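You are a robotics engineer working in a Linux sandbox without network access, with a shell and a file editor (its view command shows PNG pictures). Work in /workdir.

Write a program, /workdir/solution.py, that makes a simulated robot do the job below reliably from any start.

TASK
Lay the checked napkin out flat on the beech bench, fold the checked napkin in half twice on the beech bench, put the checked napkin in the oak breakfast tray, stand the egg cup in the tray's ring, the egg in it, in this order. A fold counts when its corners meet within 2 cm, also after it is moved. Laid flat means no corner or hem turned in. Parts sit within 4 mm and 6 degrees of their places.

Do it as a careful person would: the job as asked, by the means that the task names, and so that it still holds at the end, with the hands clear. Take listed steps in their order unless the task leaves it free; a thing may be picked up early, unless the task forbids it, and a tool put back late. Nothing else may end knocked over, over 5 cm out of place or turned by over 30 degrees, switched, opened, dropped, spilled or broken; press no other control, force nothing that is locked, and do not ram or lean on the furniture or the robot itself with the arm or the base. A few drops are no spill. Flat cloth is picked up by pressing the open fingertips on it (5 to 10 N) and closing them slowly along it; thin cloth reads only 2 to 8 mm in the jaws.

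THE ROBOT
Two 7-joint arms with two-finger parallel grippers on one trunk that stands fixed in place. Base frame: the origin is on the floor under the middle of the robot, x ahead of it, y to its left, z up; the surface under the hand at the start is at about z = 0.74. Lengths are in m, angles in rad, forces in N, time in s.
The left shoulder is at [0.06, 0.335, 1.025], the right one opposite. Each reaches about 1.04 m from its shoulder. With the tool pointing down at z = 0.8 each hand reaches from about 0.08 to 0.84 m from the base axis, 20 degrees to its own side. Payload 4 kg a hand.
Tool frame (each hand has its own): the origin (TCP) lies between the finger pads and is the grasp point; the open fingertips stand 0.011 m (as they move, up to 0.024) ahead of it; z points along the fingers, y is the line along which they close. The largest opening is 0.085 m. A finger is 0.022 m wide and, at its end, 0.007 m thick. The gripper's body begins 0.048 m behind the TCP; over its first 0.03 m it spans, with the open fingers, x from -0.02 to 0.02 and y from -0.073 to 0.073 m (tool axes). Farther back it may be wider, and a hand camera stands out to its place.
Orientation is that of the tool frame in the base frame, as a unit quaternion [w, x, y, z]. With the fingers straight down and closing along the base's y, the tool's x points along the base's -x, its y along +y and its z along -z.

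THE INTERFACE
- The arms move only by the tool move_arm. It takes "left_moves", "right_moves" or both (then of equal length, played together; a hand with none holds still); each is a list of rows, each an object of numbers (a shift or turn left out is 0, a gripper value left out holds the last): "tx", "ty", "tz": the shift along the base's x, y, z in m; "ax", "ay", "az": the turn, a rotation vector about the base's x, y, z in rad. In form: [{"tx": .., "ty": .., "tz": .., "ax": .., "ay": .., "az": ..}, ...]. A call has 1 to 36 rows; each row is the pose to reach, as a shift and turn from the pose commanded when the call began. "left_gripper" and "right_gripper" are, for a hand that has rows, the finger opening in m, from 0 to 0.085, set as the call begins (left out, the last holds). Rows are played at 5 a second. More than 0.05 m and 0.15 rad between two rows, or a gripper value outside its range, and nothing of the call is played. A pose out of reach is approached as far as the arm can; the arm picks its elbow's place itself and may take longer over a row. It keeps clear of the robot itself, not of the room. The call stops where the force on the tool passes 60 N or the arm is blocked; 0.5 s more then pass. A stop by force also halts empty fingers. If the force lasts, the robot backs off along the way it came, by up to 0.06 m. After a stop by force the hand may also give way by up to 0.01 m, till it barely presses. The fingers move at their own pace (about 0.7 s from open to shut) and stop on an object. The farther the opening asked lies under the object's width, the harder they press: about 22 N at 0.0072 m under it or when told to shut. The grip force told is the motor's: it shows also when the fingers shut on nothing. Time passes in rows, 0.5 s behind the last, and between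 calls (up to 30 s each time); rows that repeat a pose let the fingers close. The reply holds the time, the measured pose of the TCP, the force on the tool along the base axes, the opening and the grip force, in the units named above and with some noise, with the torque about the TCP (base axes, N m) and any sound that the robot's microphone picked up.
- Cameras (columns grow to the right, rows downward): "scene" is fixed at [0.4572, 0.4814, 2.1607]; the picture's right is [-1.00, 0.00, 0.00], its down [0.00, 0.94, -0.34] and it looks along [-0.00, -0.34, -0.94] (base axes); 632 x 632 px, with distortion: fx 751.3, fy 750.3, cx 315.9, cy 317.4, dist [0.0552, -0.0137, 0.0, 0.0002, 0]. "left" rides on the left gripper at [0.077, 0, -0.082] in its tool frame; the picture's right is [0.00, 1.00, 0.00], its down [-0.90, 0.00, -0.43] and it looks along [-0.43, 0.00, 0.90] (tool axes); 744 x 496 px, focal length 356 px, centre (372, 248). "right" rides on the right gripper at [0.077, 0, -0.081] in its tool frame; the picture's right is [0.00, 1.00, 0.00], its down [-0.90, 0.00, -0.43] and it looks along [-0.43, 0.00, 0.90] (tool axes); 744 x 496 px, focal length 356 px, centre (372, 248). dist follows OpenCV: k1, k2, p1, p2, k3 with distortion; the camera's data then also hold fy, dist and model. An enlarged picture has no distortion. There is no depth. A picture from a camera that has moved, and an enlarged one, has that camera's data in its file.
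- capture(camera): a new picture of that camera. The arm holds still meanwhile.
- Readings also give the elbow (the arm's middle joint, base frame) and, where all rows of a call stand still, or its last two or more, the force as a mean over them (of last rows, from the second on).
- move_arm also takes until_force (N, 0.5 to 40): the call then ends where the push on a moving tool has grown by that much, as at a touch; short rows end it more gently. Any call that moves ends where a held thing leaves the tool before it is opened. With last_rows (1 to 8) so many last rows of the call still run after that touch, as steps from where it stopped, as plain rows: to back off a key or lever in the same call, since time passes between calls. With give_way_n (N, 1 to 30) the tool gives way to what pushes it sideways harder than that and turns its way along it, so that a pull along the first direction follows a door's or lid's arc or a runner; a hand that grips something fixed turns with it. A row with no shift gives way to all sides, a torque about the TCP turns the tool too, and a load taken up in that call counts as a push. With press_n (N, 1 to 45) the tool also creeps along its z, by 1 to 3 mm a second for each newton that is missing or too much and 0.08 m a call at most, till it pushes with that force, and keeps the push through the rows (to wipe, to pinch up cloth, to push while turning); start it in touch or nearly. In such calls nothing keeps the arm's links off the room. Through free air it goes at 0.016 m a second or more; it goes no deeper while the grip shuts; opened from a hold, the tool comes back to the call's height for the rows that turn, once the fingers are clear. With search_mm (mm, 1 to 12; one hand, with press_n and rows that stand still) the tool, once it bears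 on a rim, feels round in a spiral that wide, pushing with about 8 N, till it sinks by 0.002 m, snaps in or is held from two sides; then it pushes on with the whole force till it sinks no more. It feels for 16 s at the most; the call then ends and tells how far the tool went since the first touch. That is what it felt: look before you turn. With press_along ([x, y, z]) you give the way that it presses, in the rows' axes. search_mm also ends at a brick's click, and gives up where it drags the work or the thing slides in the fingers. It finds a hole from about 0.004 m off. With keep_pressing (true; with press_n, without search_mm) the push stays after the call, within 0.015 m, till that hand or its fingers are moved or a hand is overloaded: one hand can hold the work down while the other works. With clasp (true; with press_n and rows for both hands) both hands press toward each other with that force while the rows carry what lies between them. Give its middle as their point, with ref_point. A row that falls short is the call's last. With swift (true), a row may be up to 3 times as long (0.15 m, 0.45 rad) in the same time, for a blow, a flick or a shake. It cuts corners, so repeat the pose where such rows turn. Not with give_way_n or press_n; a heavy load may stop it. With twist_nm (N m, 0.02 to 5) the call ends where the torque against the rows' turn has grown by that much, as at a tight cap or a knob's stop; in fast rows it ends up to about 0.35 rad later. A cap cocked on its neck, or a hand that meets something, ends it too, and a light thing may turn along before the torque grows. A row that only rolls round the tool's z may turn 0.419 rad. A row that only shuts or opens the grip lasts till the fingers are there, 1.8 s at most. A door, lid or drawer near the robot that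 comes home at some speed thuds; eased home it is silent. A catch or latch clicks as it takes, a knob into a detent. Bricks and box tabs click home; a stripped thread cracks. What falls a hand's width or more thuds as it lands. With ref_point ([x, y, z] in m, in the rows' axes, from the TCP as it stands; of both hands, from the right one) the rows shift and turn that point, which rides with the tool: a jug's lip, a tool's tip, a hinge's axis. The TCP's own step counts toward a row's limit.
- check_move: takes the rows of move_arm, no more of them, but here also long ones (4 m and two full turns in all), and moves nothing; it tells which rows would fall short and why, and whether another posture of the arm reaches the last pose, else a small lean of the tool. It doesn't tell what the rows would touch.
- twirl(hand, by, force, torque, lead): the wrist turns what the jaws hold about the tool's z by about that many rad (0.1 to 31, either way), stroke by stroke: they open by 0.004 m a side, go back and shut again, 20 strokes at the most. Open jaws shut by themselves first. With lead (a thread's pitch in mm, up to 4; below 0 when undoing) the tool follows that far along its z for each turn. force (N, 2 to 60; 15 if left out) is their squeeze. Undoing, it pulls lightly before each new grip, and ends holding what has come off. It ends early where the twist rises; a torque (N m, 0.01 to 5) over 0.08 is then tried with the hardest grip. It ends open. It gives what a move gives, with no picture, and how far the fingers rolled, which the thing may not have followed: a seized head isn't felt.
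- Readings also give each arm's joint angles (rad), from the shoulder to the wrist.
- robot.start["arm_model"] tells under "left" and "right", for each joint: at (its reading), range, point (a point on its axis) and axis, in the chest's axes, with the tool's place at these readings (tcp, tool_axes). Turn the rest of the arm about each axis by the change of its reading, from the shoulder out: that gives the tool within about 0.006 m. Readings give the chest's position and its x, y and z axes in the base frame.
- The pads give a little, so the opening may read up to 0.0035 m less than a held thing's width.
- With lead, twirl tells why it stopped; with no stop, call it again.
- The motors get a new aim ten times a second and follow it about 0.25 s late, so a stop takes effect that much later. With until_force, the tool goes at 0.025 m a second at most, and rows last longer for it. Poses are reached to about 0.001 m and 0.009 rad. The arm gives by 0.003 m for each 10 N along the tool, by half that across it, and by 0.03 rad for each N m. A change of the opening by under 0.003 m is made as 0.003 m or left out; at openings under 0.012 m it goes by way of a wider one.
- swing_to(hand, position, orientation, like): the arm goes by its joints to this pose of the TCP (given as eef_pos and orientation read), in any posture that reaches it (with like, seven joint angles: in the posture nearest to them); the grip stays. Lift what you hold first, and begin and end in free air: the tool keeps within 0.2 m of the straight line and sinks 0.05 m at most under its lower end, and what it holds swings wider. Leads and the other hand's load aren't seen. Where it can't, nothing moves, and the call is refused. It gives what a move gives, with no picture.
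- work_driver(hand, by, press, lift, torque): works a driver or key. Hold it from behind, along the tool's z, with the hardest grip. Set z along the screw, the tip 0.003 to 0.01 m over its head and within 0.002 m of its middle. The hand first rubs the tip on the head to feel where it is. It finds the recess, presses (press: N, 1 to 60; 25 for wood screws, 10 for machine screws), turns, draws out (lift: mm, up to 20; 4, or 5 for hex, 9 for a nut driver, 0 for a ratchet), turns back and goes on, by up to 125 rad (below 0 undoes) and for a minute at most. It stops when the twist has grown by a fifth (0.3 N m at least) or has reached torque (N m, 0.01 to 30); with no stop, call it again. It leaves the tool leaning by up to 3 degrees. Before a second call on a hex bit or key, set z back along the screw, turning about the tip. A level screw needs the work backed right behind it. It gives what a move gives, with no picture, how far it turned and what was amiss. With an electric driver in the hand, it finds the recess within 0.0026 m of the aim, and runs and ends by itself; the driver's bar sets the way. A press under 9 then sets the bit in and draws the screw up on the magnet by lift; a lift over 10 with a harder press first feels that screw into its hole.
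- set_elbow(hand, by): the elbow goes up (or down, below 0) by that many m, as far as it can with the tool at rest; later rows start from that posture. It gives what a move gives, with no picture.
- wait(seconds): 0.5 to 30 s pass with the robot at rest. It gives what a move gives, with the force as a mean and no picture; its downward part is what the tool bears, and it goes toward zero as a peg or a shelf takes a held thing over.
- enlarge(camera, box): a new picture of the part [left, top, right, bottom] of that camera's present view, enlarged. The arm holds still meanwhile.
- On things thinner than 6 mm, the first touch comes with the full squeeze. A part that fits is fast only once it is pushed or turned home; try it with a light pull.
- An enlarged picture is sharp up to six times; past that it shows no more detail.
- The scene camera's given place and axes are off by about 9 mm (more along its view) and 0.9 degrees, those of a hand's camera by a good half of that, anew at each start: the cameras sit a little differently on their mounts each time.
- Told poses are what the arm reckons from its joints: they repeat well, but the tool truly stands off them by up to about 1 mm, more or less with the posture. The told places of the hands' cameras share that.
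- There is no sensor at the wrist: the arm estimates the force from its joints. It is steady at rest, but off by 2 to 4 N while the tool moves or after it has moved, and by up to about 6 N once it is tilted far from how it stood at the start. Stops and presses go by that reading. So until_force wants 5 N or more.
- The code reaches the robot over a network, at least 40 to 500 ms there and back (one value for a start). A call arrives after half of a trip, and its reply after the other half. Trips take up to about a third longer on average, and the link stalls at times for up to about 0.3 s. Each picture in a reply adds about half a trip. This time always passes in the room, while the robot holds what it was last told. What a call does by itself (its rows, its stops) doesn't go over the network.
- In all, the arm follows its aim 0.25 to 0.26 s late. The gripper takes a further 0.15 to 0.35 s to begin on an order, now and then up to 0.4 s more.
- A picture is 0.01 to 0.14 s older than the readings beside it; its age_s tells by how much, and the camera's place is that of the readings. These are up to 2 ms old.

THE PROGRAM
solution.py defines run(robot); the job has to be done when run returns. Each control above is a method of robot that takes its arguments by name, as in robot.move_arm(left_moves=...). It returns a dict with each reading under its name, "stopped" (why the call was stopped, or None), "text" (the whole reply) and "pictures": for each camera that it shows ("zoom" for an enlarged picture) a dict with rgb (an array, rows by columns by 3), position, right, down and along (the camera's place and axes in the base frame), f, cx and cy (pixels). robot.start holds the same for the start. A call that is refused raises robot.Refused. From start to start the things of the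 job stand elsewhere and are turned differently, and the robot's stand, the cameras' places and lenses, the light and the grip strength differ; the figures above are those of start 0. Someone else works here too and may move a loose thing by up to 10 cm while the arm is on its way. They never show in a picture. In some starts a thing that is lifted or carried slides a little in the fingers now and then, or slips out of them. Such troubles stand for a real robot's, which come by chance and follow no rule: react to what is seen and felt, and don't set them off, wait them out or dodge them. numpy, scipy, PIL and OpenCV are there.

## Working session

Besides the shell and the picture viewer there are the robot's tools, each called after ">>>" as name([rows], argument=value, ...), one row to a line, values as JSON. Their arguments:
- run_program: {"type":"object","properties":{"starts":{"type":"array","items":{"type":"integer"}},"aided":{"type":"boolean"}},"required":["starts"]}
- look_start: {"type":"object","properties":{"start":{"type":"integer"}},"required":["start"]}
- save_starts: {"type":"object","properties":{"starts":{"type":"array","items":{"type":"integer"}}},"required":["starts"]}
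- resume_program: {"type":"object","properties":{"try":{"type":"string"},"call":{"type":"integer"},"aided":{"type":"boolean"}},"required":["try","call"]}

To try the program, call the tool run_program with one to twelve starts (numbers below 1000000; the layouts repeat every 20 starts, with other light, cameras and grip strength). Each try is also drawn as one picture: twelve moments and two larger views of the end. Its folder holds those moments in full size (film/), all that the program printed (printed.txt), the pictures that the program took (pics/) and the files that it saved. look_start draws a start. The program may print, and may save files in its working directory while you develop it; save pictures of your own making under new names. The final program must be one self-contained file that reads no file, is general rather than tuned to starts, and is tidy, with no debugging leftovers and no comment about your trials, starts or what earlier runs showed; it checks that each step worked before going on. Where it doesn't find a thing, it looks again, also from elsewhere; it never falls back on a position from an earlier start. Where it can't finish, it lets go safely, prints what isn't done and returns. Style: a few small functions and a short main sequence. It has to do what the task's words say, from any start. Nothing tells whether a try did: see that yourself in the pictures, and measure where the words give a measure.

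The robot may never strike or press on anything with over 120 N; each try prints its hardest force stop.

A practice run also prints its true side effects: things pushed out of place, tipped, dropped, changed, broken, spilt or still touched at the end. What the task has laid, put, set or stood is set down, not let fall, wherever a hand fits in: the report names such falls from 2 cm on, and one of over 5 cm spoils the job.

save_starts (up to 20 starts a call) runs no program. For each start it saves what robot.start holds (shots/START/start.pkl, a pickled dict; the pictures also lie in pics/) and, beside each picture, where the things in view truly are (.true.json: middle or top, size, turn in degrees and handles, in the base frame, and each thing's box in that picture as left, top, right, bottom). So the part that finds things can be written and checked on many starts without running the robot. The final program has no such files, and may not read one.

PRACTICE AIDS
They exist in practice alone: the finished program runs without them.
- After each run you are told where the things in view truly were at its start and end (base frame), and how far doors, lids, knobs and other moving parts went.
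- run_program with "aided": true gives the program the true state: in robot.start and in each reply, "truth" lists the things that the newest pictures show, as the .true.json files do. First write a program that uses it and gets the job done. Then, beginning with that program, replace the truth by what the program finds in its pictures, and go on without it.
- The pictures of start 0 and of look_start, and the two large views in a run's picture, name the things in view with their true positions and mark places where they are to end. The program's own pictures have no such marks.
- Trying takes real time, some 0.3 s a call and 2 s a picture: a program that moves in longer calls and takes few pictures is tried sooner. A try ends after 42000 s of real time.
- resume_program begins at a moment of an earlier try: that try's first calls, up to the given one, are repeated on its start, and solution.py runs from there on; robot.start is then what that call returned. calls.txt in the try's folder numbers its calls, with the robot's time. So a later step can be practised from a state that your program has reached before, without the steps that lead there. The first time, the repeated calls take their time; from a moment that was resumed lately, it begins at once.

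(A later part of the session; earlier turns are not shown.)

```bash
cd /workdir; for n in 036 037 038 039 040 041 042 043 044 045 046 047 048 049 050 051 052 053 054 055 056 057 058 059; do echo "== $n"; cat runs/${n}_start14/printed.txt | sed 's/, / /g' | cut -c1-200 | tail -4; done; cat dev/x3.py dev/x4.py dev/x5.py | cut -c1-220
```

```text
== 036
0.016 [[3 25] [1 -25] [1 -19] [4 24]] [(0.015 0.7658) (0.0161 0.767)]
0.0 [[3 31] [0 -31] [3 -20] [8 25]] [(0.0059 0.7659) (0.0028 0.7675)]
up [[1 39] [0 -39] [4 -26] [7 31]] [(0.0059 0.7954) (0.0028 0.797)]
[27] fold 2 [355 32 746] [[-10 4 5] [-5 22 2] [7 -12 -5] [8 -14 -1]] max 37 0.26 0.774 
== 037
0.02 [[-3 24] [-4 -22] [4 -9] [5 14]] [(0.0046 0.7741) (0.0199 0.7664)]
0.0 [[-10 32] [-13 -34] [-5 -16] [-1 20]] [(0.0046 0.7741) (0.0032 0.7664)]
up [[-10 42] [-13 -42] [-5 -24] [0 28]] [(0.0046 0.8042) (0.0032 0.7962)]
[31] fold 2 [346 32 744] [[-13 4 7] [6 25 -4] [5 -15 -3] [0 -14 1]] max 40 0.27 0.769 
== 038
0.026 [[0 8] [1 -8] [1 -7] [0 8]] [(0.0269 0.7654) (0.0248 0.7675)]
0.013 [[0 15] [1 -14] [1 -14] [0 15]] [(0.0129 0.7659) (0.0123 0.7679)]
0.0 [[0 20] [2 -17] [2 -16] [0 20]] [(0.0028 0.7656) (0.0028 0.7678)]
up [[0 23] [0 -20] [0 -19] [0 23]] [(0.0028 0.7904) (0.0024 0.7935)]
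== 039
0.032 [[-2 10] [2 -7] [3 -5] [-2 10]] [(0.0311 0.765) (0.0308 0.7668)]
0.016 [[-2 20] [5 -14] [9 -7] [4 11]] [(0.0147 0.7657) (0.015 0.7675)]
0.0 [[5 19] [10 -17] [14 -9] [12 11]] [(0.0066 0.7657) (0.0063 0.7676)]
up [[4 21] [7 -19] [13 -6] [13 10]] [(0.0024 0.7894) (0.0021 0.7924)]
== 040
0.029 [[-2 8] [5 -5] [5 -5] [-1 8]] [(0.0301 0.765) (0.0308 0.7656)]
0.015 [[-4 21] [5 -12] [8 -6] [3 11]] [(0.015 0.7656) (0.0164 0.7663)]
0.0 [[-3 29] [7 -17] [13 -7] [9 11]] [(0.0063 0.7654) (0.0028 0.7662)]
up [[-1 24] [4 -18] [12 -5] [13 6]] [(0.0024 0.7793) (0.0024 0.783)]
== 041
0.026 [[-1 7] [0 -7] [0 -6] [-1 7]] [(0.0259 0.7654) (0.0262 0.7669)]
0.013 [[-2 14] [0 -14] [2 -9] [-2 14]] [(0.0133 0.7659) (0.0129 0.7674)]
0.0 [[-1 19] [-1 -20] [3 -13] [-1 18]] [(0.0038 0.7657) (0.0028 0.7673)]
up [[0 21] [-3 -22] [1 -14] [0 21]] [(0.0038 0.7899) (0.0024 0.7916)]
== 042
0.026 [[-2 8] [2 -5] [2 -5] [-1 7]] [(0.0259 0.7654) (0.0248 0.7675)]
0.013 [[-2 17] [3 -12] [4 -7] [2 10]] [(0.0123 0.7659) (0.0119 0.7679)]
0.0 [[-1 21] [1 -18] [7 -8] [8 10]] [(0.0028 0.7655) (0.0021 0.7677)]
up [[0 24] [1 -20] [8 -9] [9 12]] [(0.0028 0.7908) (0.0021 0.7935)]
== 043
0.013 [[0 14] [0 -13] [0 -11] [0 14]] [(0.0133 0.766) (0.0133 0.768)]
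0.0 [[0 19] [0 -17] [1 -14] [0 19]] [(0.0046 0.7659) (0.0032 0.7678)]
up [[-1 22] [0 -20] [1 -15] [0 22]] [(0.0046 0.7916) (0.0021 0.7932)]
[25] fold 2 [416 3 744] [[-63 18 6] [-41 29 -2] [32 -15 -3] [72 -33 0]] max 144 0.3 0.774 
== 044
0.026 [[-3 10] [0 -6] [0 -5] [-3 10]] [(0.0255 0.7657) (0.0259 0.7661)]
0.013 [[-3 17] [1 -12] [1 -10] [-3 17]] [(0.0129 0.7661) (0.0129 0.7665)]
0.0 [[-3 20] [1 -17] [4 -11] [-2 19]] [(0.0038 0.7658) (0.0024 0.7663)]
up [[-2 21] [1 -20] [4 -12] [-1 20]] [(0.0038 0.7907) (0.0024 0.7912)]
== 045
0.026 [[1 7] [4 -5] [3 -4] [1 7]] [(0.0259 0.7652) (0.0269 0.7654)]
0.013 [[5 9] [8 -9] [8 -5] [5 9]] [(0.0133 0.7657) (0.014 0.7662)]
0.0 [[3 17] [10 -16] [12 -5] [4 17]] [(0.0038 0.7656) (0.0021 0.766)]
up [[4 20] [10 -20] [13 -6] [6 17]] [(0.0038 0.7911) (0.0024 0.7916)]
== 046
0.013 [[1 16] [4 -14] [4 -12] [1 16]] [(0.0133 0.7661) (0.0133 0.7654)]
0.0 [[3 21] [6 -19] [5 -14] [3 21]] [(0.0038 0.7658) (0.0018 0.7652)]
up [[4 20] [6 -21] [7 -13] [4 20]] [(0.0035 0.7903) (0.0018 0.791)]
[27] fold 2 [408 24 745] [[-40 -5 4] [-45 13 4] [70 26 -4] [16 -34 -4]] max 117 0.27 0.775 
== 047
0.013 [[10 4] [9 -4] [8 -4] [10 4]] [(0.0133 0.7657) (0.014 0.7656)]
0.0 [[15 9] [11 -7] [11 -7] [15 9]] [(0.0046 0.7656) (0.0053 0.7653)]
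up [[18 7] [12 -7] [11 -7] [18 8]] [(0.0046 0.7901) (0.0021 0.7911)]
[26] fold 2 [375 32 747] [[-29 -10 2] [-46 40 2] [21 -6 -6] [54 -24 4]] max 119 0.26 0.784 
== 048
0.013 [[4 8] [4 -13] [0 -15] [5 7]] [(0.0133 0.7657) (0.0133 0.7651)]
0.0 [[11 10] [3 -18] [-2 -21] [11 9]] [(0.0046 0.7658) (0.0024 0.7654)]
up [[13 10] [2 -19] [-3 -22] [13 10]] [(0.0046 0.7889) (0.0024 0.7902)]
[26] fold 2 [327 57 746] [[9 -34 3] [-19 33 1] [-19 26 0] [30 -25 -6]] max 76 0.28 0.772 
== 049
[21] drape [357 -90 783] [[-10 -13 7] [-7 17 16] [8 -1 -13] [8 -3 -11]] max 37 0.06 0.976 [0.0028 0.0032]
[23] drape [355 22 747] [[-9 3 4] [-5 22 2] [8 -13 -6] [7 -13 -1]] max 38 0.24 0.774 [0.0028 0.0032]
[26] drape [355 22 746] [[-9 3 4] [-5 22 2] [8 -13 -6] [7 -13 -2]] max 38 0.26 0.773 [0.0399 0.0399]
[28] fold 2 [355 22 746] [[-9 3 4] [-5 22 2] [8 -13 -6] [7 -13 -2]] max 38 0.26 0.773 
== 050
[21] drape [360 -90 783] [[-11 -8 8] [-3 2 13] [5 4 -10] [9 2 -11]] max 29 0.05 0.975 [0.0024 0.0032]
[23] drape [361 23 748] [[-10 3 9] [-2 24 1] [5 -13 -7] [6 -15 -2]] max 40 0.25 0.772 [0.0024 0.0032]
[26] drape [361 23 748] [[-10 3 9] [-2 24 1] [5 -13 -7] [6 -15 -2]] max 40 0.26 0.77 [0.0403 0.0403]
[28] fold 2 [361 23 748] [[-10 3 9] [-2 24 1] [5 -13 -7] [6 -15 -2]] max 40 0.26 0.77 
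== 051
[21] drape [398 -83 768] [[-64 -22 27] [-43 -4 25] [64 25 -27] [42 1 -27]] max 147 0.09 0.967 [0.0028 0.0024]
[23] drape [396 24 750] [[-60 8 -2] [-48 40 -8] [60 -12 -9] [48 -37 19]] max 126 0.26 0.77 [0.0032 0.0024]
[26] drape [397 23 749] [[-59 9 0] [-48 41 -6] [59 -11 -8] [49 -38 15]] max 127 0.28 0.771 [0.0399 0.0403]
[28] fold 2 [397 23 749] [[-59 9 0] [-48 41 -6] [59 -11 -8] [49 -38 15]] max 127 0.28 0.771 
== 052
0.0 [[-3 20] [1 -17] [1 -16] [-4 21]] [0.0046 0.0049]
up [[-4 23] [-3 -20] [-3 -19] [-4 24]] [0.0046 0.0028]
[38] drape [350 -95 777] [[0 -16 -2] [-4 16 15] [3 6 -8] [2 -6 -7]] max 36 0.06 0.961 [0.0046 0.0028]
[43] fold 2 [345 19 747] [[1 -8 4] [-5 23 2] [4 -5 -6] [1 -11 -1]] max 35 0.26 0.767 
== 053
0.0 [[-1 18] [-2 -14] [4 -9] [-1 18]] [0.0046 0.0018]
up [[1 18] [-5 -18] [4 -10] [0 18]] [0.0046 0.0018]
[38] drape [407 -82 758] [[-49 -19 14] [-38 -3 20] [60 39 -17] [26 -16 -17]] max 127 0.08 0.959 [0.0046 0.0018]
[43] fold 2 [416 9 744] [[-57 -1 6] [-47 18 -2] [50 32 -3] [54 -48 -3]] max 121 0.28 0.78 
== 054
0.0 [[6 21] [8 -17] [7 -16] [7 20]] [0.0032 0.0049]
up [[7 23] [3 -21] [2 -20] [6 22]] [0.0021 0.0032]
[29] drape [357 -96 774] [[4 -11 0] [8 6 7] [-7 6 -3] [-5 1 -3]] max 20 0.08 0.964 [0.0021 0.0032]
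[34] fold 2 [357 12 745] [[1 -1 8] [8 9 -4] [-4 -3 -4] [-4 -4 2]] max 19 0.26 0.762 
== 055
again 0 [[1 17] [3 -13] [8 -5] [8 7]] [(0.0021 14.1) (0.0024 3.6)] 0.756
up [[1 23] [0 -20] [8 -7] [10 12]] [(0.0021 13.9) (0.0024 2.9)] 0.782
[30] drape [392 -97 758] [[-39 -5 13] [-31 4 20] [8 44 -17] [62 -42 -17]] max 111 0.1 0.958 [0.0021 0.0024]
[35] fold 2 [392 -14 746] [[-37 23 7] [-32 29 1] [11 -19 -5] [59 -34 -5]] max 112 0.31 0.77 
== 056
again 0 [[-6 23] [6 -12] [8 -5] [6 8]] [(0.0021 10.3) (0.0028 4.1)] 0.757
up [[-4 23] [1 -19] [7 -7] [7 9]] [(0.0021 9.8) (0.0018 28.1)] 0.781
[30] drape [410 -81 759] [[-65 -14 17] [-48 -5 18] [58 71 -18] [56 -51 -18]] max 154 0.11 0.958 [0.0021 0.0018]
[35] fold 2 [415 5 744] [[-66 6 6] [-44 15 -1] [31 41 -2] [79 -62 -3]] max 160 0.31 0.775 
== 057
0.0 [[53 20] [57 -18] [62 -8] [54 18]] [(0.0028 27.8) (0.0021 23.5)] 0.76
up [[56 22] [58 -21] [63 -10] [57 20]] [(0.0028 27.7) (0.0021 23.6)] 0.783
[26] drape [391 -82 761] [[-44 -19 14] [-38 13 24] [49 29 -20] [35 -23 -20]] max 110 0.07 0.961 [0.0028 0.0021]
[31] fold 2 [401 -7 746] [[-51 16 5] [-51 32 2] [66 -21 -5] [37 -28 -3]] max 129 0.28 0.773 
== 058
0.0 [[54 20] [56 -18] [56 -16] [53 20]] [(0.0038 8.4) (0.0028 4.6)] 0.759
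up [[58 21] [56 -21] [56 -18] [59 20]] [(0.0038 7.6) (0.0024 3.8)] 0.783
[19] drape [393 -87 760] [[-44 -16 14] [-39 -1 23] [46 38 -19] [38 -21 -19]] max 110 0.07 0.961 [0.0038 0.0024]
[24] fold 2 [408 -1 746] [[-57 8 5] [-57 26 2] [79 7 -5] [36 -42 -4]] max 138 0.29 0.769 
== 059
0.0 [[4 14] [2 -12] [3 -13] [1 15]] [(0.0049 4.7) (0.0021 7.7)] 0.761
up [[6 13] [2 -12] [2 -13] [3 14]] [(0.0046 3.8) (0.0021 7.2)] 0.782
[31] drape [396 -84 758] [[-40 -22 15] [-29 -3 20] [31 40 -17] [38 -15 -17]] max 100 0.09 0.958 [0.0046 0.0021]
[36] fold 2 [407 -6 745] [[-50 14 7] [-41 17 1] [31 6 -4] [60 -36 -4]] max 121 0.29 0.772 

def closed_corner(cloth):
    box = cv2.boxPoints(cv2.minAreaRect(cloth.edge.astype(np.float32))); c = box.mean(0)
    d = along(box[np.argmax(box.sum(1))] - c)
    return cloth.edge[np.argmax(cloth.edge @ d)], d

def side_view(arms, x=0.45):
    arms.travel({'right': pose((x, -0.2), 0.2, -np.pi / 2, (0, 0.9))})

def snap(tag, arms):
    R.capture(camera='right'); R.capture(camera='left'); rel(tag, arms)

def run(robot):
    arms, site = resumed(robot, (0.403, 0.373, -0.007), (0.309, -0.287, -0.147)); k = slot() - 4
    cloth = see_napkin(arms.look('left'), (0.44, 0.07), 0.2); O, d = closed_corner(cloth); print(k, O, d); rel('before'); h = 'left'
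    side_view(arms)
    if k in (0, 2):
        bite, o, tilt = 0.032, 0.042, 0.1
        p = pose(O - (bite - o / 2) * d, 0.003, easy(h, O, bearing(d) + np.pi / 2, np.pi), -tilt * d)
        arms.travel({h: raised(p, 0.11)}, o); arms.go({h: [raised(p, 0.03), p]}); arms.still([h], 4, press_n=8); zoom([h])
        for o2 in (0.028, 0.014, 0):
            arms.play({h: [arms.aim[h] - np.r_[s * (o - o2) / 2 * d, 0, 0, 0, 0] for s in (0.5, 1)]}, o2, press_n=8); o = o2; zoom([h]); rel(o2, arms)
    if k == 1:
        p = pose(O - 0.014 * d, 0.003, easy(h, O, bearing(d), np.pi)); o = 0.056
        arms.travel({h: raised(p, 0.11)}, o); arms.go({h: [raised(p, 0.03), p]}); arms.still([h], 4, press_n=8); zoom([h])
        for o2 in (0.036, 0.018, 0): arms.still([h], 1, o2, press_n=8); zoom([h]); rel(o2, arms)
    g = arms.aim[h][:2]; at = lambda xy, z, lean=0: pose(xy, z, p[3], lean * d)
    arms.go({h: [at(g, 0.03), at(g - 0.03 * d, 0.11)]}, step=0.025); snap('lift', arms)
    arms.go({h: [at(g - 0.12 * d, 0.22), at(g - 0.2 * d, 0.3)]}, step=0.03, rest=3); snap('hang', arms)
    d = unit(np.pi / 4 + site.tray.turn); end = site.napkin_place() + 0.11 * d
    arms.go({h: [at(end - 0.27 * d, 0.3), at(end - 0.27 * d, 0.26)]}, step=0.03, rest=2); snap('over', arms)
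    arms.go({h: [at(end - 0.2 * d, 0.2), at(end - 0.1 * d, 0.12)]}, step=0.025); snap('half', arms)
    arms.go({h: [at(end - 0.01 * d, 0.03), at(end, 0.016)]}, step=0.025); snap('laid', arms)
    release(arms, [h])
    survey(arms, site, site.napkin_place(), 0.24); rel('tray')

def fold_edge(arms, cloth):
    """O and P of the folded square (far-left, near-left), from its outline."""
    box = cv2.boxPoints(cv2.minAreaRect(cloth.edge.astype(np.float32)))
    a, b = sorted(sorted(box, key=lambda v: -v[1])[:2], key=lambda v: -v[0])
    out = -left_of(along(b - a)); e = cloth.edge[(cloth.edge - a) @ out > -0.03]
    s = (e - a) @ along(b - a); e = e[(s > 0.035) & (s < 0.15)]
    way = along(np.array([-1, -np.polyfit(e[:, 0], e[:, 1], 1)[0]])); m = e.mean(0)
    s = (cloth.edge[abs((cloth.edge - m) @ left_of(way) - 0.02) < 0.004] - m) @ way
    return m + s.min() * way, m + s.max() * way

def carry(arms, site, cloth, v):
    O, P = fold_edge(arms, cloth); way = along(P - O); n = left_of(way); bite, o = 0.034, 0.042
    ahead = left_of(unit(site.tray.turn)); end = site.napkin_place() + (NAPKIN / 4 - bite + 0.002) * ahead
    at = {'left': (O + P) / 2} if v in 'ab' else {'left': O + 0.02 * way, 'right': P - 0.025 * way}
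    spots = {h: pose(xy + (bite - o / 2) * n, 0.003, easy(h, xy, bearing(-way) + (np.pi if h == 'right' else 0), np.pi if len(at) == 1 else 2 * np.pi),
                     0.1 * n + (0 if len(at) == 1 else 0.1 * SIDE[h] * way)) for h, xy in at.items()}
    arms.travel({h: raised(spots[h], 0.11) if h in spots else parked(h) for h in HANDS})
    pinch(arms, spots, o, {h: n for h in spots}); arms.look('left'); rel('carry pinched', arms)
    a = dict(arms.aim); mid = np.mean([a[h][:2] for h in spots], 0); turn = wrap(bearing(ahead) - bearing(-n)); H = {'a': 0.06, 'b': 0.1, 'c': 0.05}[v]
    def where(h, xy, z, s):
        off = a[h][:2] - mid
        return pose(xy + norm(off) * unit(bearing(off) + s * turn), z, a[h][3] + s * turn, a[h][4:] - 0.1 * n - (0.3 * ahead * min(1, z / H) if len(at) == 1 else 0))
    arms.go({h: [where(h, mid - 0.015 * n, H, 0.1), where(h, (mid + end) / 2, H, 0.6)] for h in spots}, step=0.02); arms.look('left'); rel('mid', arms)
    arms.go({h: [where(h, end - 0.04 * ahead, H, 1), where(h, end, 0.016, 1)] for h in spots}, step=0.02); arms.look('left'); rel('laid', arms)
    release(arms, list(spots))

def run(robot):
    global ALONG, GATHER, pinch
    arms = Arms(begin(robot, 380)); site = Site(arms)
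    k = [0, 1, 2, 3, 4, 5, 7, 9, 12, 14, 17, 19].index(START % 20)
    ALONG = k % 2 == 1; GATHER = (0.034, 0.039, 0.044)[k // 2 % 3]; v = 'abc'[k % 3]; print('variant', ALONG, GATHER, v)
    try:
        cloth = spread(arms, site, np.array([0.6, site.y - 0.3]))
        plain = pinch
        def told(a, spots, o, *rest):
            K0 = K(); plain(a, spots, o, *rest); zoom(); print('  pinch moved', ((K() - K0)[:, :2] * 1000).round().astype(int).tolist(), [a.opening(h) for h in HANDS])
        pinch = told
        cloth = fold_once(arms, site, cloth)
        cloth = fold_again(arms, site, cloth); rel('FOLD 2')
        pinch = plain
        carry(arms, site, cloth, v)
        survey(arms, site, site.napkin_place(), 0.24); rel('TRAY'); print('goal', site.napkin_place().round(3))
    except (Trouble, SystemError) as e: print('END', e)

def tell(tag, arms, K0, hands=('right',)):
    zoom(hands); print(tag, str(((K() - K0)[:, :2] * 1000).round().astype(int).tolist()).replace(', ', ' '), [(arms.opening(h), arms.reply[h + '_grip_force']) for h in HANDS], R.truth['checked napkin']['top_z'])

def rolled(p, roll, inset):
    inward = -unit(p[3])
    return np.r_[p[:2] + (inset - 0.016) * inward, p[2] + 0.011 * abs(roll), p[3], roll * inward]

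def grab(arms, spots, o, roll, inset, n, rows, step, press):
    K0 = K(); spots['right'] = rolled(spots['right'], roll, inset); out = unit(spots['left'][3])
    arms.travel({h: raised(p, 0.03) for h, p in spots.items()}, o); arms.go(spots); arms.still(spots, 4, press_n=press)
    arms.play({h: [moved(arms.aim[h], s * out) for s in (0.005, 0.01)] for h in spots}, press_n=press); tell('drawn', arms, K0)
    for i in range(n - 1, -1, -1):
        arms.play({h: [moved(arms.aim[h], (s + 1) * step * out) for s in range(rows)] for h in spots}, i / n * o, press_n=press)
        if n < 6 or i % 2 == 0: tell(round(i / n * o, 3), arms, K0)
    arms.lift(spots, 0.03, 0.0, 0.015); tell('up', arms, K0, HANDS)

def run(robot):
    arms, site = resumed(robot, (0.403, 0.373, -0.007), (0.309, -0.287, -0.147)); k = slot()
    v = {0: (0.039, 0.05, 0.014, 6, 2, 0.004, 8), 1: (0.039, 0.05, 0.014, 1, 5, 0.01, 8), 2: (0.039, 0.15, 0.012, 3, 3, 0.005, 8)}[k]; print('variant', k, v)
    cloth = see_napkin(arms.look('left'), (0.46, 0.03), 0.3)
    nl, nr, fr, fl = cloth.four_tips()
    grab(arms, middle_spots(arms, cloth, {'left': (fr, fl), 'right': (nl, nr)}, 0.016), *v)
    go = arms.go
    def told(*a, **kw):
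        go(*a, **kw); arms.look('right'); rel('drape', arms); arms.go = go
    arms.go = told
    drape(arms, np.array([site.napkin_place()[0], site.y + 0.15]), unit(np.pi / 2), HALVES)
    arms.look_at(np.array([0.44, 0.1]), 0.22); rel('fold 2')
```

```bash
cd /workdir; for n in 016 017 018 019 020 021 022 023 024 025 026 028 029 030 031 032 033 034; do echo "== $n $(grep -o "_gripper': [0-9.]*" runs/${n}_start14/log.txt 2>/dev/null | cut -d' ' -f2 | cut -c1-5 | uniq | tr '\n' ' ' | cut -c1-100)"; cat runs/${n}_start14/printed.txt | sed 's/, / /g' | cut -c1-170 | (head -1; echo ...; tail -2); done 2>&1; cat dev/e7.py dev/e8.py | cut -c1-200 | head -70
```

```text
== 016 
flat [[338 213 742] [694 214 744] [678 -161 741] [315 -133 745]] 0.96 0.754
...
== 017 
slot 0 20:39:30 /workdir/runs/017_start14 2
...
== 018 
slot 1 20:44:57 /workdir/runs/018_start14 2
...
== 019 
slot 2 20:47:46 /workdir/runs/019_start14 2
...
== 020 
([55 46 37 28 22 18 14 10 6 0] 8 0.013 0.013 (0.05 0.05))
...
== 021 
([55 37 18 0] 8 0.013 0.013 (0.05 0.05) 0)
...
== 022 
([36 24 12 0] 8 0.013 0.013 (0.05 0.05))
...
== 023 
([80 60 40 20 0] 8 0.013 0.013 (0.05 0.05))
...
== 024 
([80 55 30 15 6] 8 0.013 0.013 (0.05 0.05) None -0.002)
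...
== 025 
([80 55 30 15 3.5] 8 0.013 0.013 (0.05 0.05) None -0.002)
...
== 026 
([84 55 30 15 0] 8 0.013 0.013 (0.05 0.05) 0 -0.001)
...
== 028 0.042 0.032 0.022 0.012 0.0 0.04 0.085 
0 {'left': (array([0.54784397 0.03387165]) array([-0.99995398  0.00959408])) 'right': (array([0.36137111 0.03603125]) array([0.99994217 0.0107543 ]))}
...
== 029 0.084 0.055 0.032 0.018 0.005 0.04 0.085 
1 {'left': (array([0.54790474 0.03407633]) array([-0.99995286  0.00970928])) 'right': (array([0.3614358  0.03627623]) array([0.99994833 0.0101653 ]))}
...
== 030 0.042 0.03 0.018 0.008 0.0 0.04 0.085 
2 {'left': (array([0.5479604  0.03407258]) array([-0.99994949  0.01005032])) 'right': (array([0.36144264 0.0362432 ]) array([0.99995833 0.00912865]))}
...
== 031 0.085 0.05 0.033 0.016 0.0 0.04 0.085 0.055 0.037 0.018 0.0 0.04 0.085 
[4] t=116.6 > fold_once [[285 -164 748] [287 203 741] [655 209 741] [656 -165 747]] sides [371 367 368 374] max 525 0.99 0.749
...
== 032 
Traceback (most recent call last):
...
== 033 0.085 0.056 0.036 0.018 0.0 0.04 0.085 
1 [0.53242751 0.10372034] [ 0.99276114 -0.12010535]
...
== 034 0.085 0.042 0.028 0.014 0.0 0.04 0.085 
0 [0.52790579 0.15216647] [0.7395483  0.67310345]
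...
def grab(b, S, op, tag):
    pinch(b, S, op, press=9)
    up(b, list(S), 0.03, grip=0.0, step=0.015)
    for h in S: b.cap(h)
    print({h: b.last[h + '_opening'] for h in S}, end=' '); show(b, tag)

def pair(c, z, span, turn, heads, leans):
    e = unit(np.pi / 2 + turn)
    return {h: P(np.array(c) + SIDE[h] * e * span / 2, z, heads[h] + turn, Rot.from_euler('z', turn).apply([*leans[h], 0])[:2]) for h in HANDS}

def drape(b, xn, x, y, span, heads, roll, z0):
    def at(x, z, p): return pair((x, y), z, span, 0, heads, {h: (-p, roll[h]) for h in HANDS})
    b.go(**via(at(xn + 0.1, 0.97, 0.3), at(xn - 0.035, 0.97, 0.45), at(xn - 0.035, 0.86, 0.45)), step=0.035, hold=2, grip=0.0, tag='over')
    b.cap('left'); show(b, 'hang')
    b.go(**via(at(xn + 0.04, 0.80, 0.45), at(xn + 0.2, 0.79, 0.45), at(x - 0.01, 0.785, 0.4), at(x, z0, 0.4)), step=0.025, tag='lay')
    b.cap('left'); show(b, 'down')
    b.still(HANDS, 1, grip=0.04)
    up(b, HANDS, 0.05, step=0.025)

def run(robot):
    b = Bot(robot)
    K = corners(b, 'right'); show(b, 'flat'); xn = 0.19
    e = nrm((K[1] - K[2])[:2]); n = perp(e)
    S = {'left': P(K[1, :2] + 0.19 * n - 0.016 * e, 0, ang(e)), 'right': P(K[2, :2] + 0.19 * n + 0.016 * e, 0, ang(-e))}
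    grab(b, S, 0.05, 'f1')
    span = np.linalg.norm(b.pos('left') - b.pos('right'))
    up(b, HANDS, 0.15)
    drape(b, xn, 0.50, 0.03, span, {'left': np.pi / 2, 'right': -np.pi / 2}, {'left': 0, 'right': 0}, 0.769)
    b.go(left=P((0.45, 0.45), 1.05, 0.0), right=P((0.5, 0.03), 1.02, 0), grip=0.085)
    b.cap('right'); show(b, 'fold1')
    K = corners(b); l, r = K[:2, :2].mean(0), K[2:, :2].mean(0); u = nrm(l - r); v = -perp(u); a = ang(v); m = (l + r) / 2
    S = {'right': P(m + 0.024 * v, 0, a, 0.2 * v), 'left': P(m + 0.168 * v, 0, a, -0.1 * v)}
    b.go(right=P(S['right'], 0.9, S['right'][3], S['right'][4:]))
    b.go(left=P(S['left'], 0.9, S['left'][3], S['left'][4:]))
    grab(b, S, 0.055, 'f2')
    span = np.linalg.norm(b.pos('left') - b.pos('right')); c = (b.pos('left') + b.pos('right'))[:2] / 2
    heads = {'left': np.pi / 2, 'right': np.pi / 2}; roll = {'left': -0.1, 'right': 0.2}; leans = {h: (0, roll[h]) for h in HANDS}
    b.go(**via(*[pair(c, 0.96, span, t, heads, leans) for t in np.linspace(a - np.pi / 2, 0, 5)]), step=0.035)
    drape(b, xn, xn + 0.335, 0.07, span, heads, roll, 0.772)
    b.go(right=P((0.4, -0.2), 1.0, 1.0), grip=0.085)
    b.go(left=P((0.47, 0.07), 0.95, 0.0), grip=0.085)
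    pic = b.cap('left'); show(b, 'fold2')
    c = np.array([xn + 0.26, 0.07]); u = np.array([0, 1.0]); v = np.array([1.0, 0])
    top = Top(pic, c, 0.25); o = outline(top, napkin_mask(top)); c = (o.max(0) + o.min(0)) / 2; near = o[abs((o - c) @ v) < 0.02]; c = c + u * ((near - c) @ u).max(); print('edge', c)
    S = {'left': P(c - 0.022 * u, 0, np.pi / 2)}
    grab(b, S, 0.05, 'carry')
    p = b.cmd['left'].copy(); g = np.array([0.45, 0.37])
    b.go(left=[P(p[:2] + 0.01 * u, 0.85, p[3]), P(g + [0, -0.06], 0.85, p[3])], step=0.02)
    b.cap('scene'); show(b, 'over')
    b.go(left=[P(g + [0, 0.05], 0.83, p[3]), P(g + [0, 0.095], 0.80, p[3]), P(g + [0, 0.085], 0.777, p[3])], step=0.02)
    b.cap('left'); show(b, 'in')
    release(b, ['left'], 0.05)
    b.go(left=P(g + [0.04, 0], 0.98, 0.0), grip=0.085)
    b.cap('left'); show(b, 'tray')
def rel(b, hands, tag):
    for h in hands: b.cap(h)
    K = corners(b); s = ''
    for h in hands:
        p = b.pos(h); d = K - p; i = np.argsort(np.linalg.norm(d, axis=1))[:2]
        s += f" {h[0]} o{b.last[h + '_opening']} " + str([(int(j), (d[j] * 1000).round().astype(int).tolist()) for j in sorted(i)])
    print('  ', tag, s)

def grab(b, S, op, tag):
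    pinch(b, S, op, press=9)
    up(b, list(S), 0.03, grip=0.0, step=0.015)
    rel(b, S, tag)

def fold(b, hands, dest, peak, leans, u, z_end=0.004):
    start = {h: b.cmd[h].copy() for h in hands}
    way = []
```

```bash
cd /workdir; for n in 020 021 022 023 024 025 026 028 029 030 031 033 034; do echo "== $n"; cat runs/${n}_start14/printed.txt | sed 's/, / /g' | cut -c1-150 | tail -n 3; done 2>&1; grep -h "FOLD 2\|pinch moved\|variant\|TRAY" runs/035_*/printed.txt | sed 's/, / /g' | cut -c1-140 | head -40; ls runs/*/pics 2>/dev/null | wc -l; ls -d runs/*/pics | tr '\n' ' ' | cut -c1-600
```

```text
== 020
6 [-21 -19 21 25] [(0.0059 0.7655) (0.0091 0.7672)]
0 [-31 -19 26 30] [(0.0021 0.7653) (0.0032 0.7666)]
up [-48 -36 36 43] [(0.0021 0.811) (0.0032 0.813)]
== 021
18 [-16 -12 19 20] [(0.0178 0.7657) (0.0171 0.7666)]
0 [-29 -15 23 36] [(0.0024 0.7667) (0.0032 0.7696)]
up [-50 -36 39 52] [(0.0024 0.8172) (0.0032 0.8182)]
== 022
12 [-9 -8 7 14] [(0.0123 0.7655) (0.0119 0.7664)]
0 [-14 -10 7 16] [(0.0038 0.7654) (0.0028 0.7663)]
up [-31 -25 20 31] [(0.0038 0.8097) (0.0021 0.8127)]
== 023
20 [-28 -25 30 32] [(0.0196 0.7653) (0.0199 0.7663)]
0 [-46 -28 33 35] [(0.0028 0.7653) (0.0035 0.7666)]
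up [-59 -40 47 49] [(0.0024 0.8104) (0.0028 0.8122)]
== 024
up [-40 -19 41 44] [(0.0046 0.8096) (0.0053 0.8119)]
hang [-107 -82 93 97] [(0.0046 0.9089) (0.0053 0.9106)]
[[-35 76 0] [-13 108 0] [24 -92 0] [23 -92 0]] [0.43675 0.028   0.741  ] [0.9 0.1]
== 025
up [-50 -37 46 50] [(0.0032 0.8089) (0.0035 0.8119)]
hang [-184 -184 171 167] [(0.0032 0.959) (0.0035 0.9613)]
[[-4 7 9] [20 14 -23] [-7 -6 6] [-10 -14 7]] [0.36375 0.02025 0.77475] [3.0 1.5]
== 026
up [-49 -42 51 53] [(0.0024 0.8154) (0.0035 0.8177)]
hang [-165 -182 182 175] [(0.0024 0.9652) (0.0035 0.9677)]
[[-3 16 9] [12 6 -7] [-3 -5 -2] [-7 -16 -1]] [0.35975 0.03025 0.78775] [27.8 2.9]
== 028
[33] t=188.4 survey [[381 19 749] [358 87 749] [450 86 741] [503 -31 741]] sides [132 72 92 128] max 187 0.3 0.789
   seen whole=True area=0.298 tips=[([378 21] 0.9) ([500 -28] 0.92) ([596 59] 0.29) ([514 222] 0.05) ([357 227] 0.08)]
[33] t=188.4 fold 2 [423 40 745] [[-42 -21 4] [-65 47 4] [27 46 -4] [80 -71 -4]] max 187 0.3 0.789 
== 029
[31] t=185.3 survey [[367 31 747] [348 77 741] [441 -4 746] [452 11 747]] sides [87 50 123 19] max 123 0.26 0.792
   seen whole=True area=0.249 tips=[([349 231] 0.92) ([366 34] 0.9) ([533 35] 0.35) ([533 213] 0.04)] sides=[198 167 179 185] hems=[-0.48 -0.28 0.32 -
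[31] t=185.3 fold 2 [402 29 745] [[-35 2 2] [-54 48 -4] [39 -33 1] [50 -18 2]] max 123 0.26 0.792 
== 030
[30] t=179.9 survey [[369 16 750] [353 88 744] [452 109 742] [434 21 745]] sides [65 74 101 90] max 125 0.29 0.793
   seen whole=True area=0.284 tips=[([344 225] 0.53) ([366 18] 0.89) ([549 43] 0.63) ([522 235] 0.1)] sides=[208 185 194 178] hems=[0.27 -0.13 0.23 0.
[30] t=179.9 fold 2 [402 58 745] [[-33 -42 5] [-49 30 -1] [50 50 -3] [32 -37 0]] max 125 0.29 0.793 
== 031
[40] t=187.1 survey [[365 18 753] [339 46 746] [338 33 745] [378 5 742]] sides [21 39 13 49] max 57 0.28 0.757
   seen whole=True area=0.274 tips=[([371 218] 0.27) ([336 40] 0.06) ([553 32] 0.1) ([529 213] 0.6)] sides=[182 217 183 158] hems=[-0.75 -0.61 0.22 -0
[40] t=187.1 fold 2 [355 26 746] [[10 -8 6] [-16 20 -1] [-17 8 -2] [23 -20 -5]] max 57 0.28 0.757 
== 033
[34] t=192.6 survey [[409 313 747] [377 306 747] [400 316 747] [421 367 747]] sides [55 33 25 55] max 75 0.2 0.788
   seen whole=True area=0.205 tips=[([374 320] 0.67) ([570 361] 0.07) ([539 479] 0.29) ([356 499] 0.24)]
[34] t=192.6 tray [402 326 747] [[7 -13 0] [-25 -20 0] [-2 -10 0] [19 41 0]] max 75 0.2 0.788 
== 034
[34] t=200.0 survey [[419 257 761] [420 259 747] [444 224 759] [481 222 765]] sides [71 14 44 38] max 74 0.22 0.784
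   seen whole=True area=0.225 tips=[([407 256] 0.06) ([445 216] 0.27) ([504 217] 0.05) ([539 471] 0.46) ([363 426] 0.06)]
[34] t=200.0 tray [441 240 758] [[-22 17 3] [-21 19 -11] [3 -16 1] [40 -18 7]] max 74 0.22 0.784 
variant False 0.034 a
  pinch moved [[21 1] [-19 0] [-20 -3] [20 -1]] [0.0019 0.0019]
  pinch moved [[1 -21] [7 -12] [5 14] [2 19]] [0.0029 0.0026]
[128] FOLD 2 [501 -42 743] [[-53 12 -1] [63 27 -3] [35 -44 3] [-45 5 2]] max 117 0.3 0.776 
variant True 0.034 b
  pinch moved [[22 -2] [20 0] [-20 2] [-17 1]] [0.002 0.002]
  pinch moved [[1 20] [2 -18] [8 -8] [9 10]] [0.0036 0.0024]
[116] FOLD 2 [504 55 741] [[-51 12 0] [-49 16 0] [31 10 0] [70 -39 0]] max 132 0.3 0.777 
[133] TRAY [475 300 746] [[-49 30 1] [-46 26 1] [40 -14 -5] [55 -43 5]] max 127 0.3 0.782 
variant False 0.039 c
  pinch moved [[18 -5] [17 -1] [-20 0] [-21 0]] [0.0024 0.002]
  pinch moved [[-2 21] [-1 -22] [2 -16] [-2 19]] [0.0028 0.002]
[87] FOLD 2 [392 13 741] [[-42 4 0] [-62 36 0] [69 10 0] [36 -51 0]] max 134 0.3 0.769 
variant True 0.039 a
variant False 0.044 b
variant True 0.044 c
variant False 0.034 a
variant True 0.034 b
variant False 0.039 c
variant True 0.039 a
  pinch moved [[20 -2] [16 -1] [-21 3] [-19 -1]] [0.0023 0.0023]
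  pinch moved [[-3 20] [-1 -19] [8 -7] [-3 20]] [0.0021 0.0021]
[89] FOLD 2 [416 8 741] [[-67 12 0] [-68 16 0] [73 29 0] [62 -57 0]] max 149 0.33 0.792 
variant False 0.044 b
  pinch moved [[19 -1] [21 0] [-18 2] [-20 -2]] [0.0021 0.0021]
  pinch moved [[-7 26] [4 -20] [9 -10] [0 16]] [0.0032 0.0021]
[159] FOLD 2 [499 -3 744] [[-48 15 -2] [-43 17 -3] [39 6 -3] [52 -38 6]] max 113 0.3 0.773 
variant True 0.044 c
  pinch moved [[23 -1] [21 -1] [-29 8] [-17 1]] [0.0019 0.0019]
  pinch moved [[1 20] [0 -21] [8 -9] [9 10]] [0.0032 0.0019]
[88] FOLD 2 [454 66 742] [[-58 6 -1] [-59 12 -2] [58 16 -2] [58 -33 3]] max 125 0.28 0.77 
[105] TRAY [452 350 760] [[-53 26 -12] [-60 22 -13] [48 -24 7] [66 -26 16]] max 138 0.29 0.776 
0ls: cannot access 'runs/*/pics': No such file or directory
```

```bash
cd /workdir; sed -n '/^def fold_again/,/^def lies_folded/p' dev/p3_v2.py; sed -n '/^def hem_holds/,/^def smoothing/p' dev/p3_v2.py; grep -h -A1 "FOLD 2\|up \[\|peel" runs/064_*/printed.txt | sed 's/, / /g' | cut -c1-200 | head -50
```

```text
def fold_again(arms, site, cloth):
    """Lift the doubled napkin by the middles of its fold and of its lower hem, and lay it down doubled again.

    A pinch at the open side takes only the upper layer, so the left hand first draws that one back.
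    """
    near_left, near_right, far_right, far_left = cloth.four_tips()
    spots, to_red = middle_spots(arms, site, cloth, {'left': (far_right, far_left), 'right': (near_left, near_right)})
    fold, hem = spots['left'], spots['right']
    inward = along(fold[:2] - hem[:2])
    upper = pose(fold[:2] - 0.06 * inward, 0.006, fold[3], -0.25 * inward)
    arms.go({'left': raised(upper, 0.11), 'right': moved(arms.aim['right'], -0.04 * inward)})
    pinch(arms, {'left': upper}, 0.029)
    arms.go({'left': raised(moved(upper, 0.015 * inward), 0.041)}, step=0.02, rest=1)
    view = see_napkin(arms.look('right'), hem[:2], 0.13)
    if view is None:
        raise Trouble('the napkin is not where it was')
    lower_hem = trued(view, np.r_[hem[:4], -0.03 * inward], to_red, COVER - 0.011, (0.003, 0.015))
    pinch(arms, {'right': lower_hem}, GATHER, rise=0.004)
    arms.go({'left': moved(upper, 0.005 * inward)}, step=0.02)
    arms.still(['left'], 1, GATHER)
    pinch(arms, {'left': fold}, GATHER, rise=0.004)
    arms.lift(HANDS, 0.026, step=0.015)
    drape(arms, np.array([site.napkin_place()[0], min(site.y + 0.15, 0.24)]), unit(np.pi / 2), HALVES)


def lies_folded(cloth, length, slack):
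def hem_holds(site, cloth):
    """The ways in which both hands can take a hem near its ends, the jaws shutting along it."""
    for hem in cloth.hems():
        length = norm(hem.ends[1] - hem.ends[0])
        places = [(xy + 0.034 * sense * way + 0.016 * left_of(way), left_of(way))
                  for xy, way, sense in zip(hem.ends, hem.ways, (hem.sense, -hem.sense))]
        for side in (1, -1):
            (left, inward), (right, _) = places[::side]
            line = left - right
            spots = {h: spot(h, xy, wrap(bearing(across), bearing(line) - np.pi / 2, np.pi)) for h, (xy, across) in zip(HANDS, places[::side])}
            if line[1] > -0.04 and all(can_pinch(site, h, p) for h, p in spots.items()):
                full = length > 0.335
                yield Hold(spots, np.sign(inward @ left_of(line)), side * max(0, NAPKIN - length) / 2, full,
                           hem.clean + 2 * full + 10 * min(length, 0.36) + line[1])


def hang_flat(arms, site, hold):
    """Lift the napkin by a hem and lay it down like a curtain, the same face up."""
    line = hold.spots['left'][:2] - hold.spots['right'][:2]
    pinch(arms, hold.spots, 0.04, {h: -SIDE[h] * along(line) for h in HANDS})
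    end = site.middle + (hold.way * (NAPKIN / 2 - 0.015), hold.shift)
    drape(arms, end, np.array([hold.way, 0]), CURTAIN * [1, 1, hold.way < 0], norm(line) - 0.04)


def smoothing_strokes(site, cloth):
[171] t=373 seen 0.26   FOLD 2 box [194. 200.] fill 0.94 at [0.564 0.055] pairs [13 15 16 24 28 33] [[-9 11 0] [19 -7 -3] [-9 -4 -3] [-2 -1 7]]
[180] carry pinched [477 -40 744] [[-14 20 0] [21 -11 -3] [-7 -7 -3] [-1 -4 7]] max 47 0.24 0.781 [0.0032 0.0853]
--
[132] t=317 seen 0.28   FOLD 2 box [217. 229.] fill 0.80 at [0.544 0.159] pairs [1 17 73 74 89 89] [[-32 24 0] [28 -18 0] [37 -32 0] [-32 25 0]]
   corner
--
[103] t=234 seen 0.25   FOLD 2 box [199. 191.] fill 0.94 at [0.453 0.126] pairs [4 4 5 5 8 8] [[1 1 2] [1 2 -2] [3 -1 -2] [-3 -2 3]]
TROUBLE a hand fell short of its place
--
[129] t=269 seen 0.26   FOLD 2 box [193. 204.] fill 0.94 at [0.445 0.127] pairs [3 14 15 15 26 27] [[-12 11 -5] [-5 0 3] [7 -6 0] [9 -5 2]]
TROUBLE a hand fell short of its place
--
[138] t=323 seen 0.28   FOLD 2 box [212. 217.] fill 0.85 at [ 0.477 -0.012] pairs [9 19 47 49 55 55] [[18 -22 1] [-6 26 0] [-22 16 0] [10 -20 0]]
TROUBLE the napkin slipped
--
[116] t=267 seen 0.27   FOLD 2 box [209. 200.] fill 0.89 at [0.561 0.12 ] pairs [9 11 13 26 28 36] [[-3 1 4] [-1 7 -2] [16 -15 -2] [-12 8 -2]]
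  [133] ['spread' 'open_out' 'pinch'] stopped in row 1 (left hand): the held thing left the tool; the comman []
```

View /workdir/runs/065_start114/film.png

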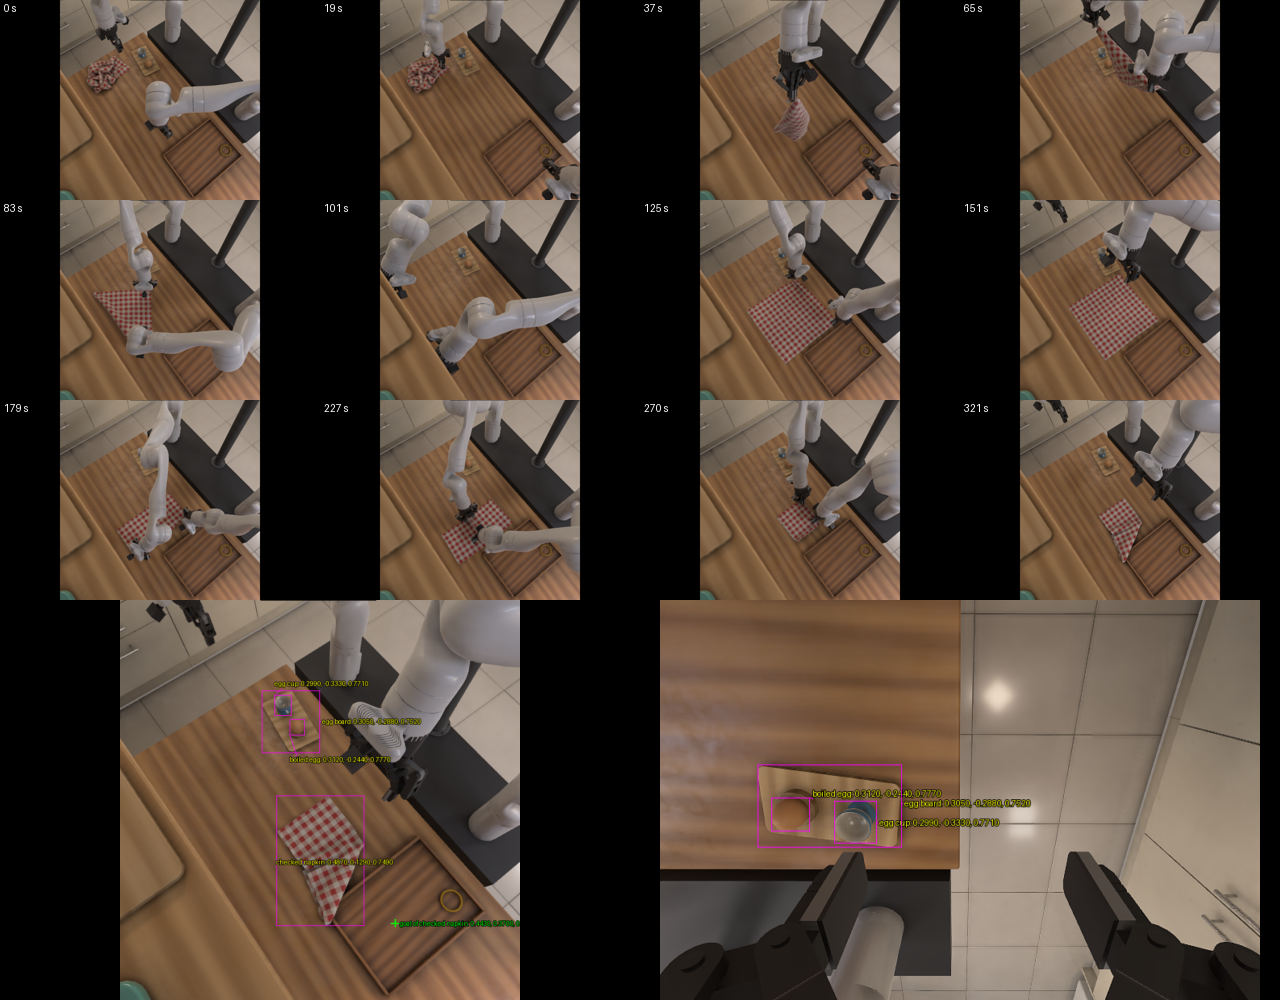

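```bash
cd /workdir; for n in 036 043 049 052 054 058 059; do f=runs/${n}_start14/log.txt; echo "$n $(grep -o 't=[0-9.]* real=[0-9]*' $f | head -1) .. $(grep -o 't=[0-9.]* real=[0-9]*' $f | tail -1)  $(stat -c %y $f | cut -c12-19)"; done; for s in 80 94 114 100; do grep -o 't=[0-9.]* real=[0-9]*' runs/065_start$s/log.txt | tail -1; done; grep -n "survey\|NAPKIN" runs/065_start89/log.txt | grep -A1 "capture\|camera" | tail -30 | cut -c1-170; cat dev/x7.py | cut -c1-230
```

```text
036 t=148.2 real=3 .. t=193.2 real=396  07:58:41
043 t=148.2 real=1 .. t=187.6 real=173  08:30:56
049 t=148.2 real=2 .. t=190.3 real=247  09:34:29
052 t=116.6 real=3 .. t=192.1 real=491  10:07:36
054 t=148.2 real=3 .. t=197.0 real=595  10:30:39
058 t=148.2 real=3 .. t=181.3 real=193  11:02:12
059 t=148.2 real=2 .. t=201.0 real=312  11:16:14
t=375.6 real=3526
t=209.7 real=2604
t=320.6 real=3437
t=372.7 real=3740
--
91:[46] survey>look_at>look t=121.3 real=1224 {'camera': 'right'}  
92:      NAPKIN [[402, -209, 743], [631, 78, 742], [508, -121, 741], [695, -428, 746]] 0.62 0.766
--
115:[58] survey>look_at>look t=147.6 real=1424 {'camera': 'right'}  
116:      NAPKIN [[406, -198, 744], [643, 83, 742], [508, -120, 741], [690, -425, 748]] 0.62 0.766
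--
147:[74] survey>look_at>look t=189.2 real=1894 {'camera': 'right'}  
148:      NAPKIN [[326, -260, 743], [323, 101, 742], [689, 106, 741], [686, -272, 741]] 0.96 0.749
--
161:[81] survey>look_at>look t=205.9 real=1999 {'camera': 'right'}  
162:      NAPKIN [[310, -268, 742], [313, 109, 743], [685, 100, 741], [682, -274, 741]] 0.99 0.747
--
193:[97] survey>look_at>look t=243.7 real=2321 {'camera': 'right'}  
194:      NAPKIN [[319, -135, 744], [315, -132, 741], [688, -137, 741], [691, -138, 742]] 0.5 0.752
--
197:[99] survey>look_at>look t=246.5 real=2331 {'camera': 'right'}  
198:      NAPKIN [[319, -135, 744], [315, -132, 741], [688, -137, 741], [691, -138, 742]] 0.5 0.752
--
233:[117] survey>look_at>look t=273.4 real=2528 {'camera': 'right'}  
234:      NAPKIN [[326, -109, 744], [321, -107, 741], [686, -108, 741], [689, -109, 743]] 0.5 0.752
--
269:[135] survey>look_at>look t=300.6 real=2767 {'camera': 'right'}  
270:      NAPKIN [[327, -80, 744], [322, -78, 741], [687, -76, 741], [691, -77, 743]] 0.5 0.752
--
305:[153] survey>look_at>look t=327.7 real=2950 {'camera': 'right'}  
306:      NAPKIN [[328, -51, 744], [323, -49, 741], [688, -47, 741], [692, -48, 743]] 0.5 0.752
--
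309:[155] survey>look_at>look t=332.1 real=2965 {'camera': 'left'}  
310:      NAPKIN [[328, -51, 744], [323, -49, 741], [688, -47, 741], [692, -48, 743]] 0.5 0.752

def tell(tag, arms, K0, hands=('right',)):
    zoom(hands); print(tag, str(((K() - K0)[:, :2] * 1000).round().astype(int).tolist()).replace(', ', ' '), [(arms.opening(h), arms.reply[h + '_grip_force']) for h in HANDS], R.truth['checked napkin']['top_z'])

def shut(arms, hand, p, o):
    arms.go({hand: [raised(p, 0.02), p]}, o); arms.still([hand], 4, press_n=9)
    if hand == 'right': zoom([hand])
    for share in (2 / 3, 1 / 3, 0): arms.still([hand], 1, share * o, press_n=9)

def run(robot):
    arms, site = resumed(robot, (0.403, 0.373, -0.007), (0.309, -0.287, -0.147)); k = slot()
    v = {0: (0.06, 0.045, 0.015, 0.010, -0.03), 1: (0.06, 0.045, 0.015, 0.010, -0.03)}[k]; print('variant', k, v)
    depth, high, back, cover, roll = v
    cloth = see_napkin(arms.look('left'), (0.46, 0.03), 0.3)
    nl, nr, fr, fl = cloth.four_tips(); K0 = K()
    spots = middle_spots(arms, cloth, {'left': (fr, fl), 'right': (nl, nr)}, 0.016)
    O, P = spots['left'], spots['right']; inward = along(O[:2] - P[:2])
    mid = np.r_[O[:2] - depth * inward, O[2] + 0.002, O[3], -0.25 * inward]
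    arms.go({'right': moved(arms.aim['right'], -0.04 * inward), 'left': raised(mid, 0.04)})
    shut(arms, 'left', mid, 0.029); a = arms.aim['left']
    arms.go({'left': raised(moved(a, back * inward), high)}, step=0.02); tell('peeled', arms, K0)
    q = np.r_[P[:2] + (cover - 0.011 - 0.016) * inward, P[2:4], roll * inward]
    arms.go({'right': raised(q, 0.04)}, GATHER); zoom(['right'])
    shut(arms, 'right', q, GATHER); arms.lift(['right'], 0.004); tell('lower', arms, K0)
    arms.go({'left': raised(moved(a, 0.005 * inward), 0.005)}, step=0.02); arms.still(['left'], 1, GATHER)
    arms.go({'left': [raised(arms.aim['left'], 0.03), raised(O, 0.03)]}); tell('back', arms, K0, HANDS)
    shut(arms, 'left', O, GATHER)
    arms.lift(spots, 0.03, 0.0, 0.015); tell('up', arms, K0, HANDS)
    go = arms.go
    def told(*a, **kw):
        go(*a, **kw); arms.look('right'); rel('drape', arms); arms.go = go
    arms.go = told
    drape(arms, np.array([site.napkin_place()[0], site.y + 0.15]), unit(np.pi / 2), HALVES)
    arms.look_at(np.array([0.44, 0.1]), 0.22); rel('fold 2')
```

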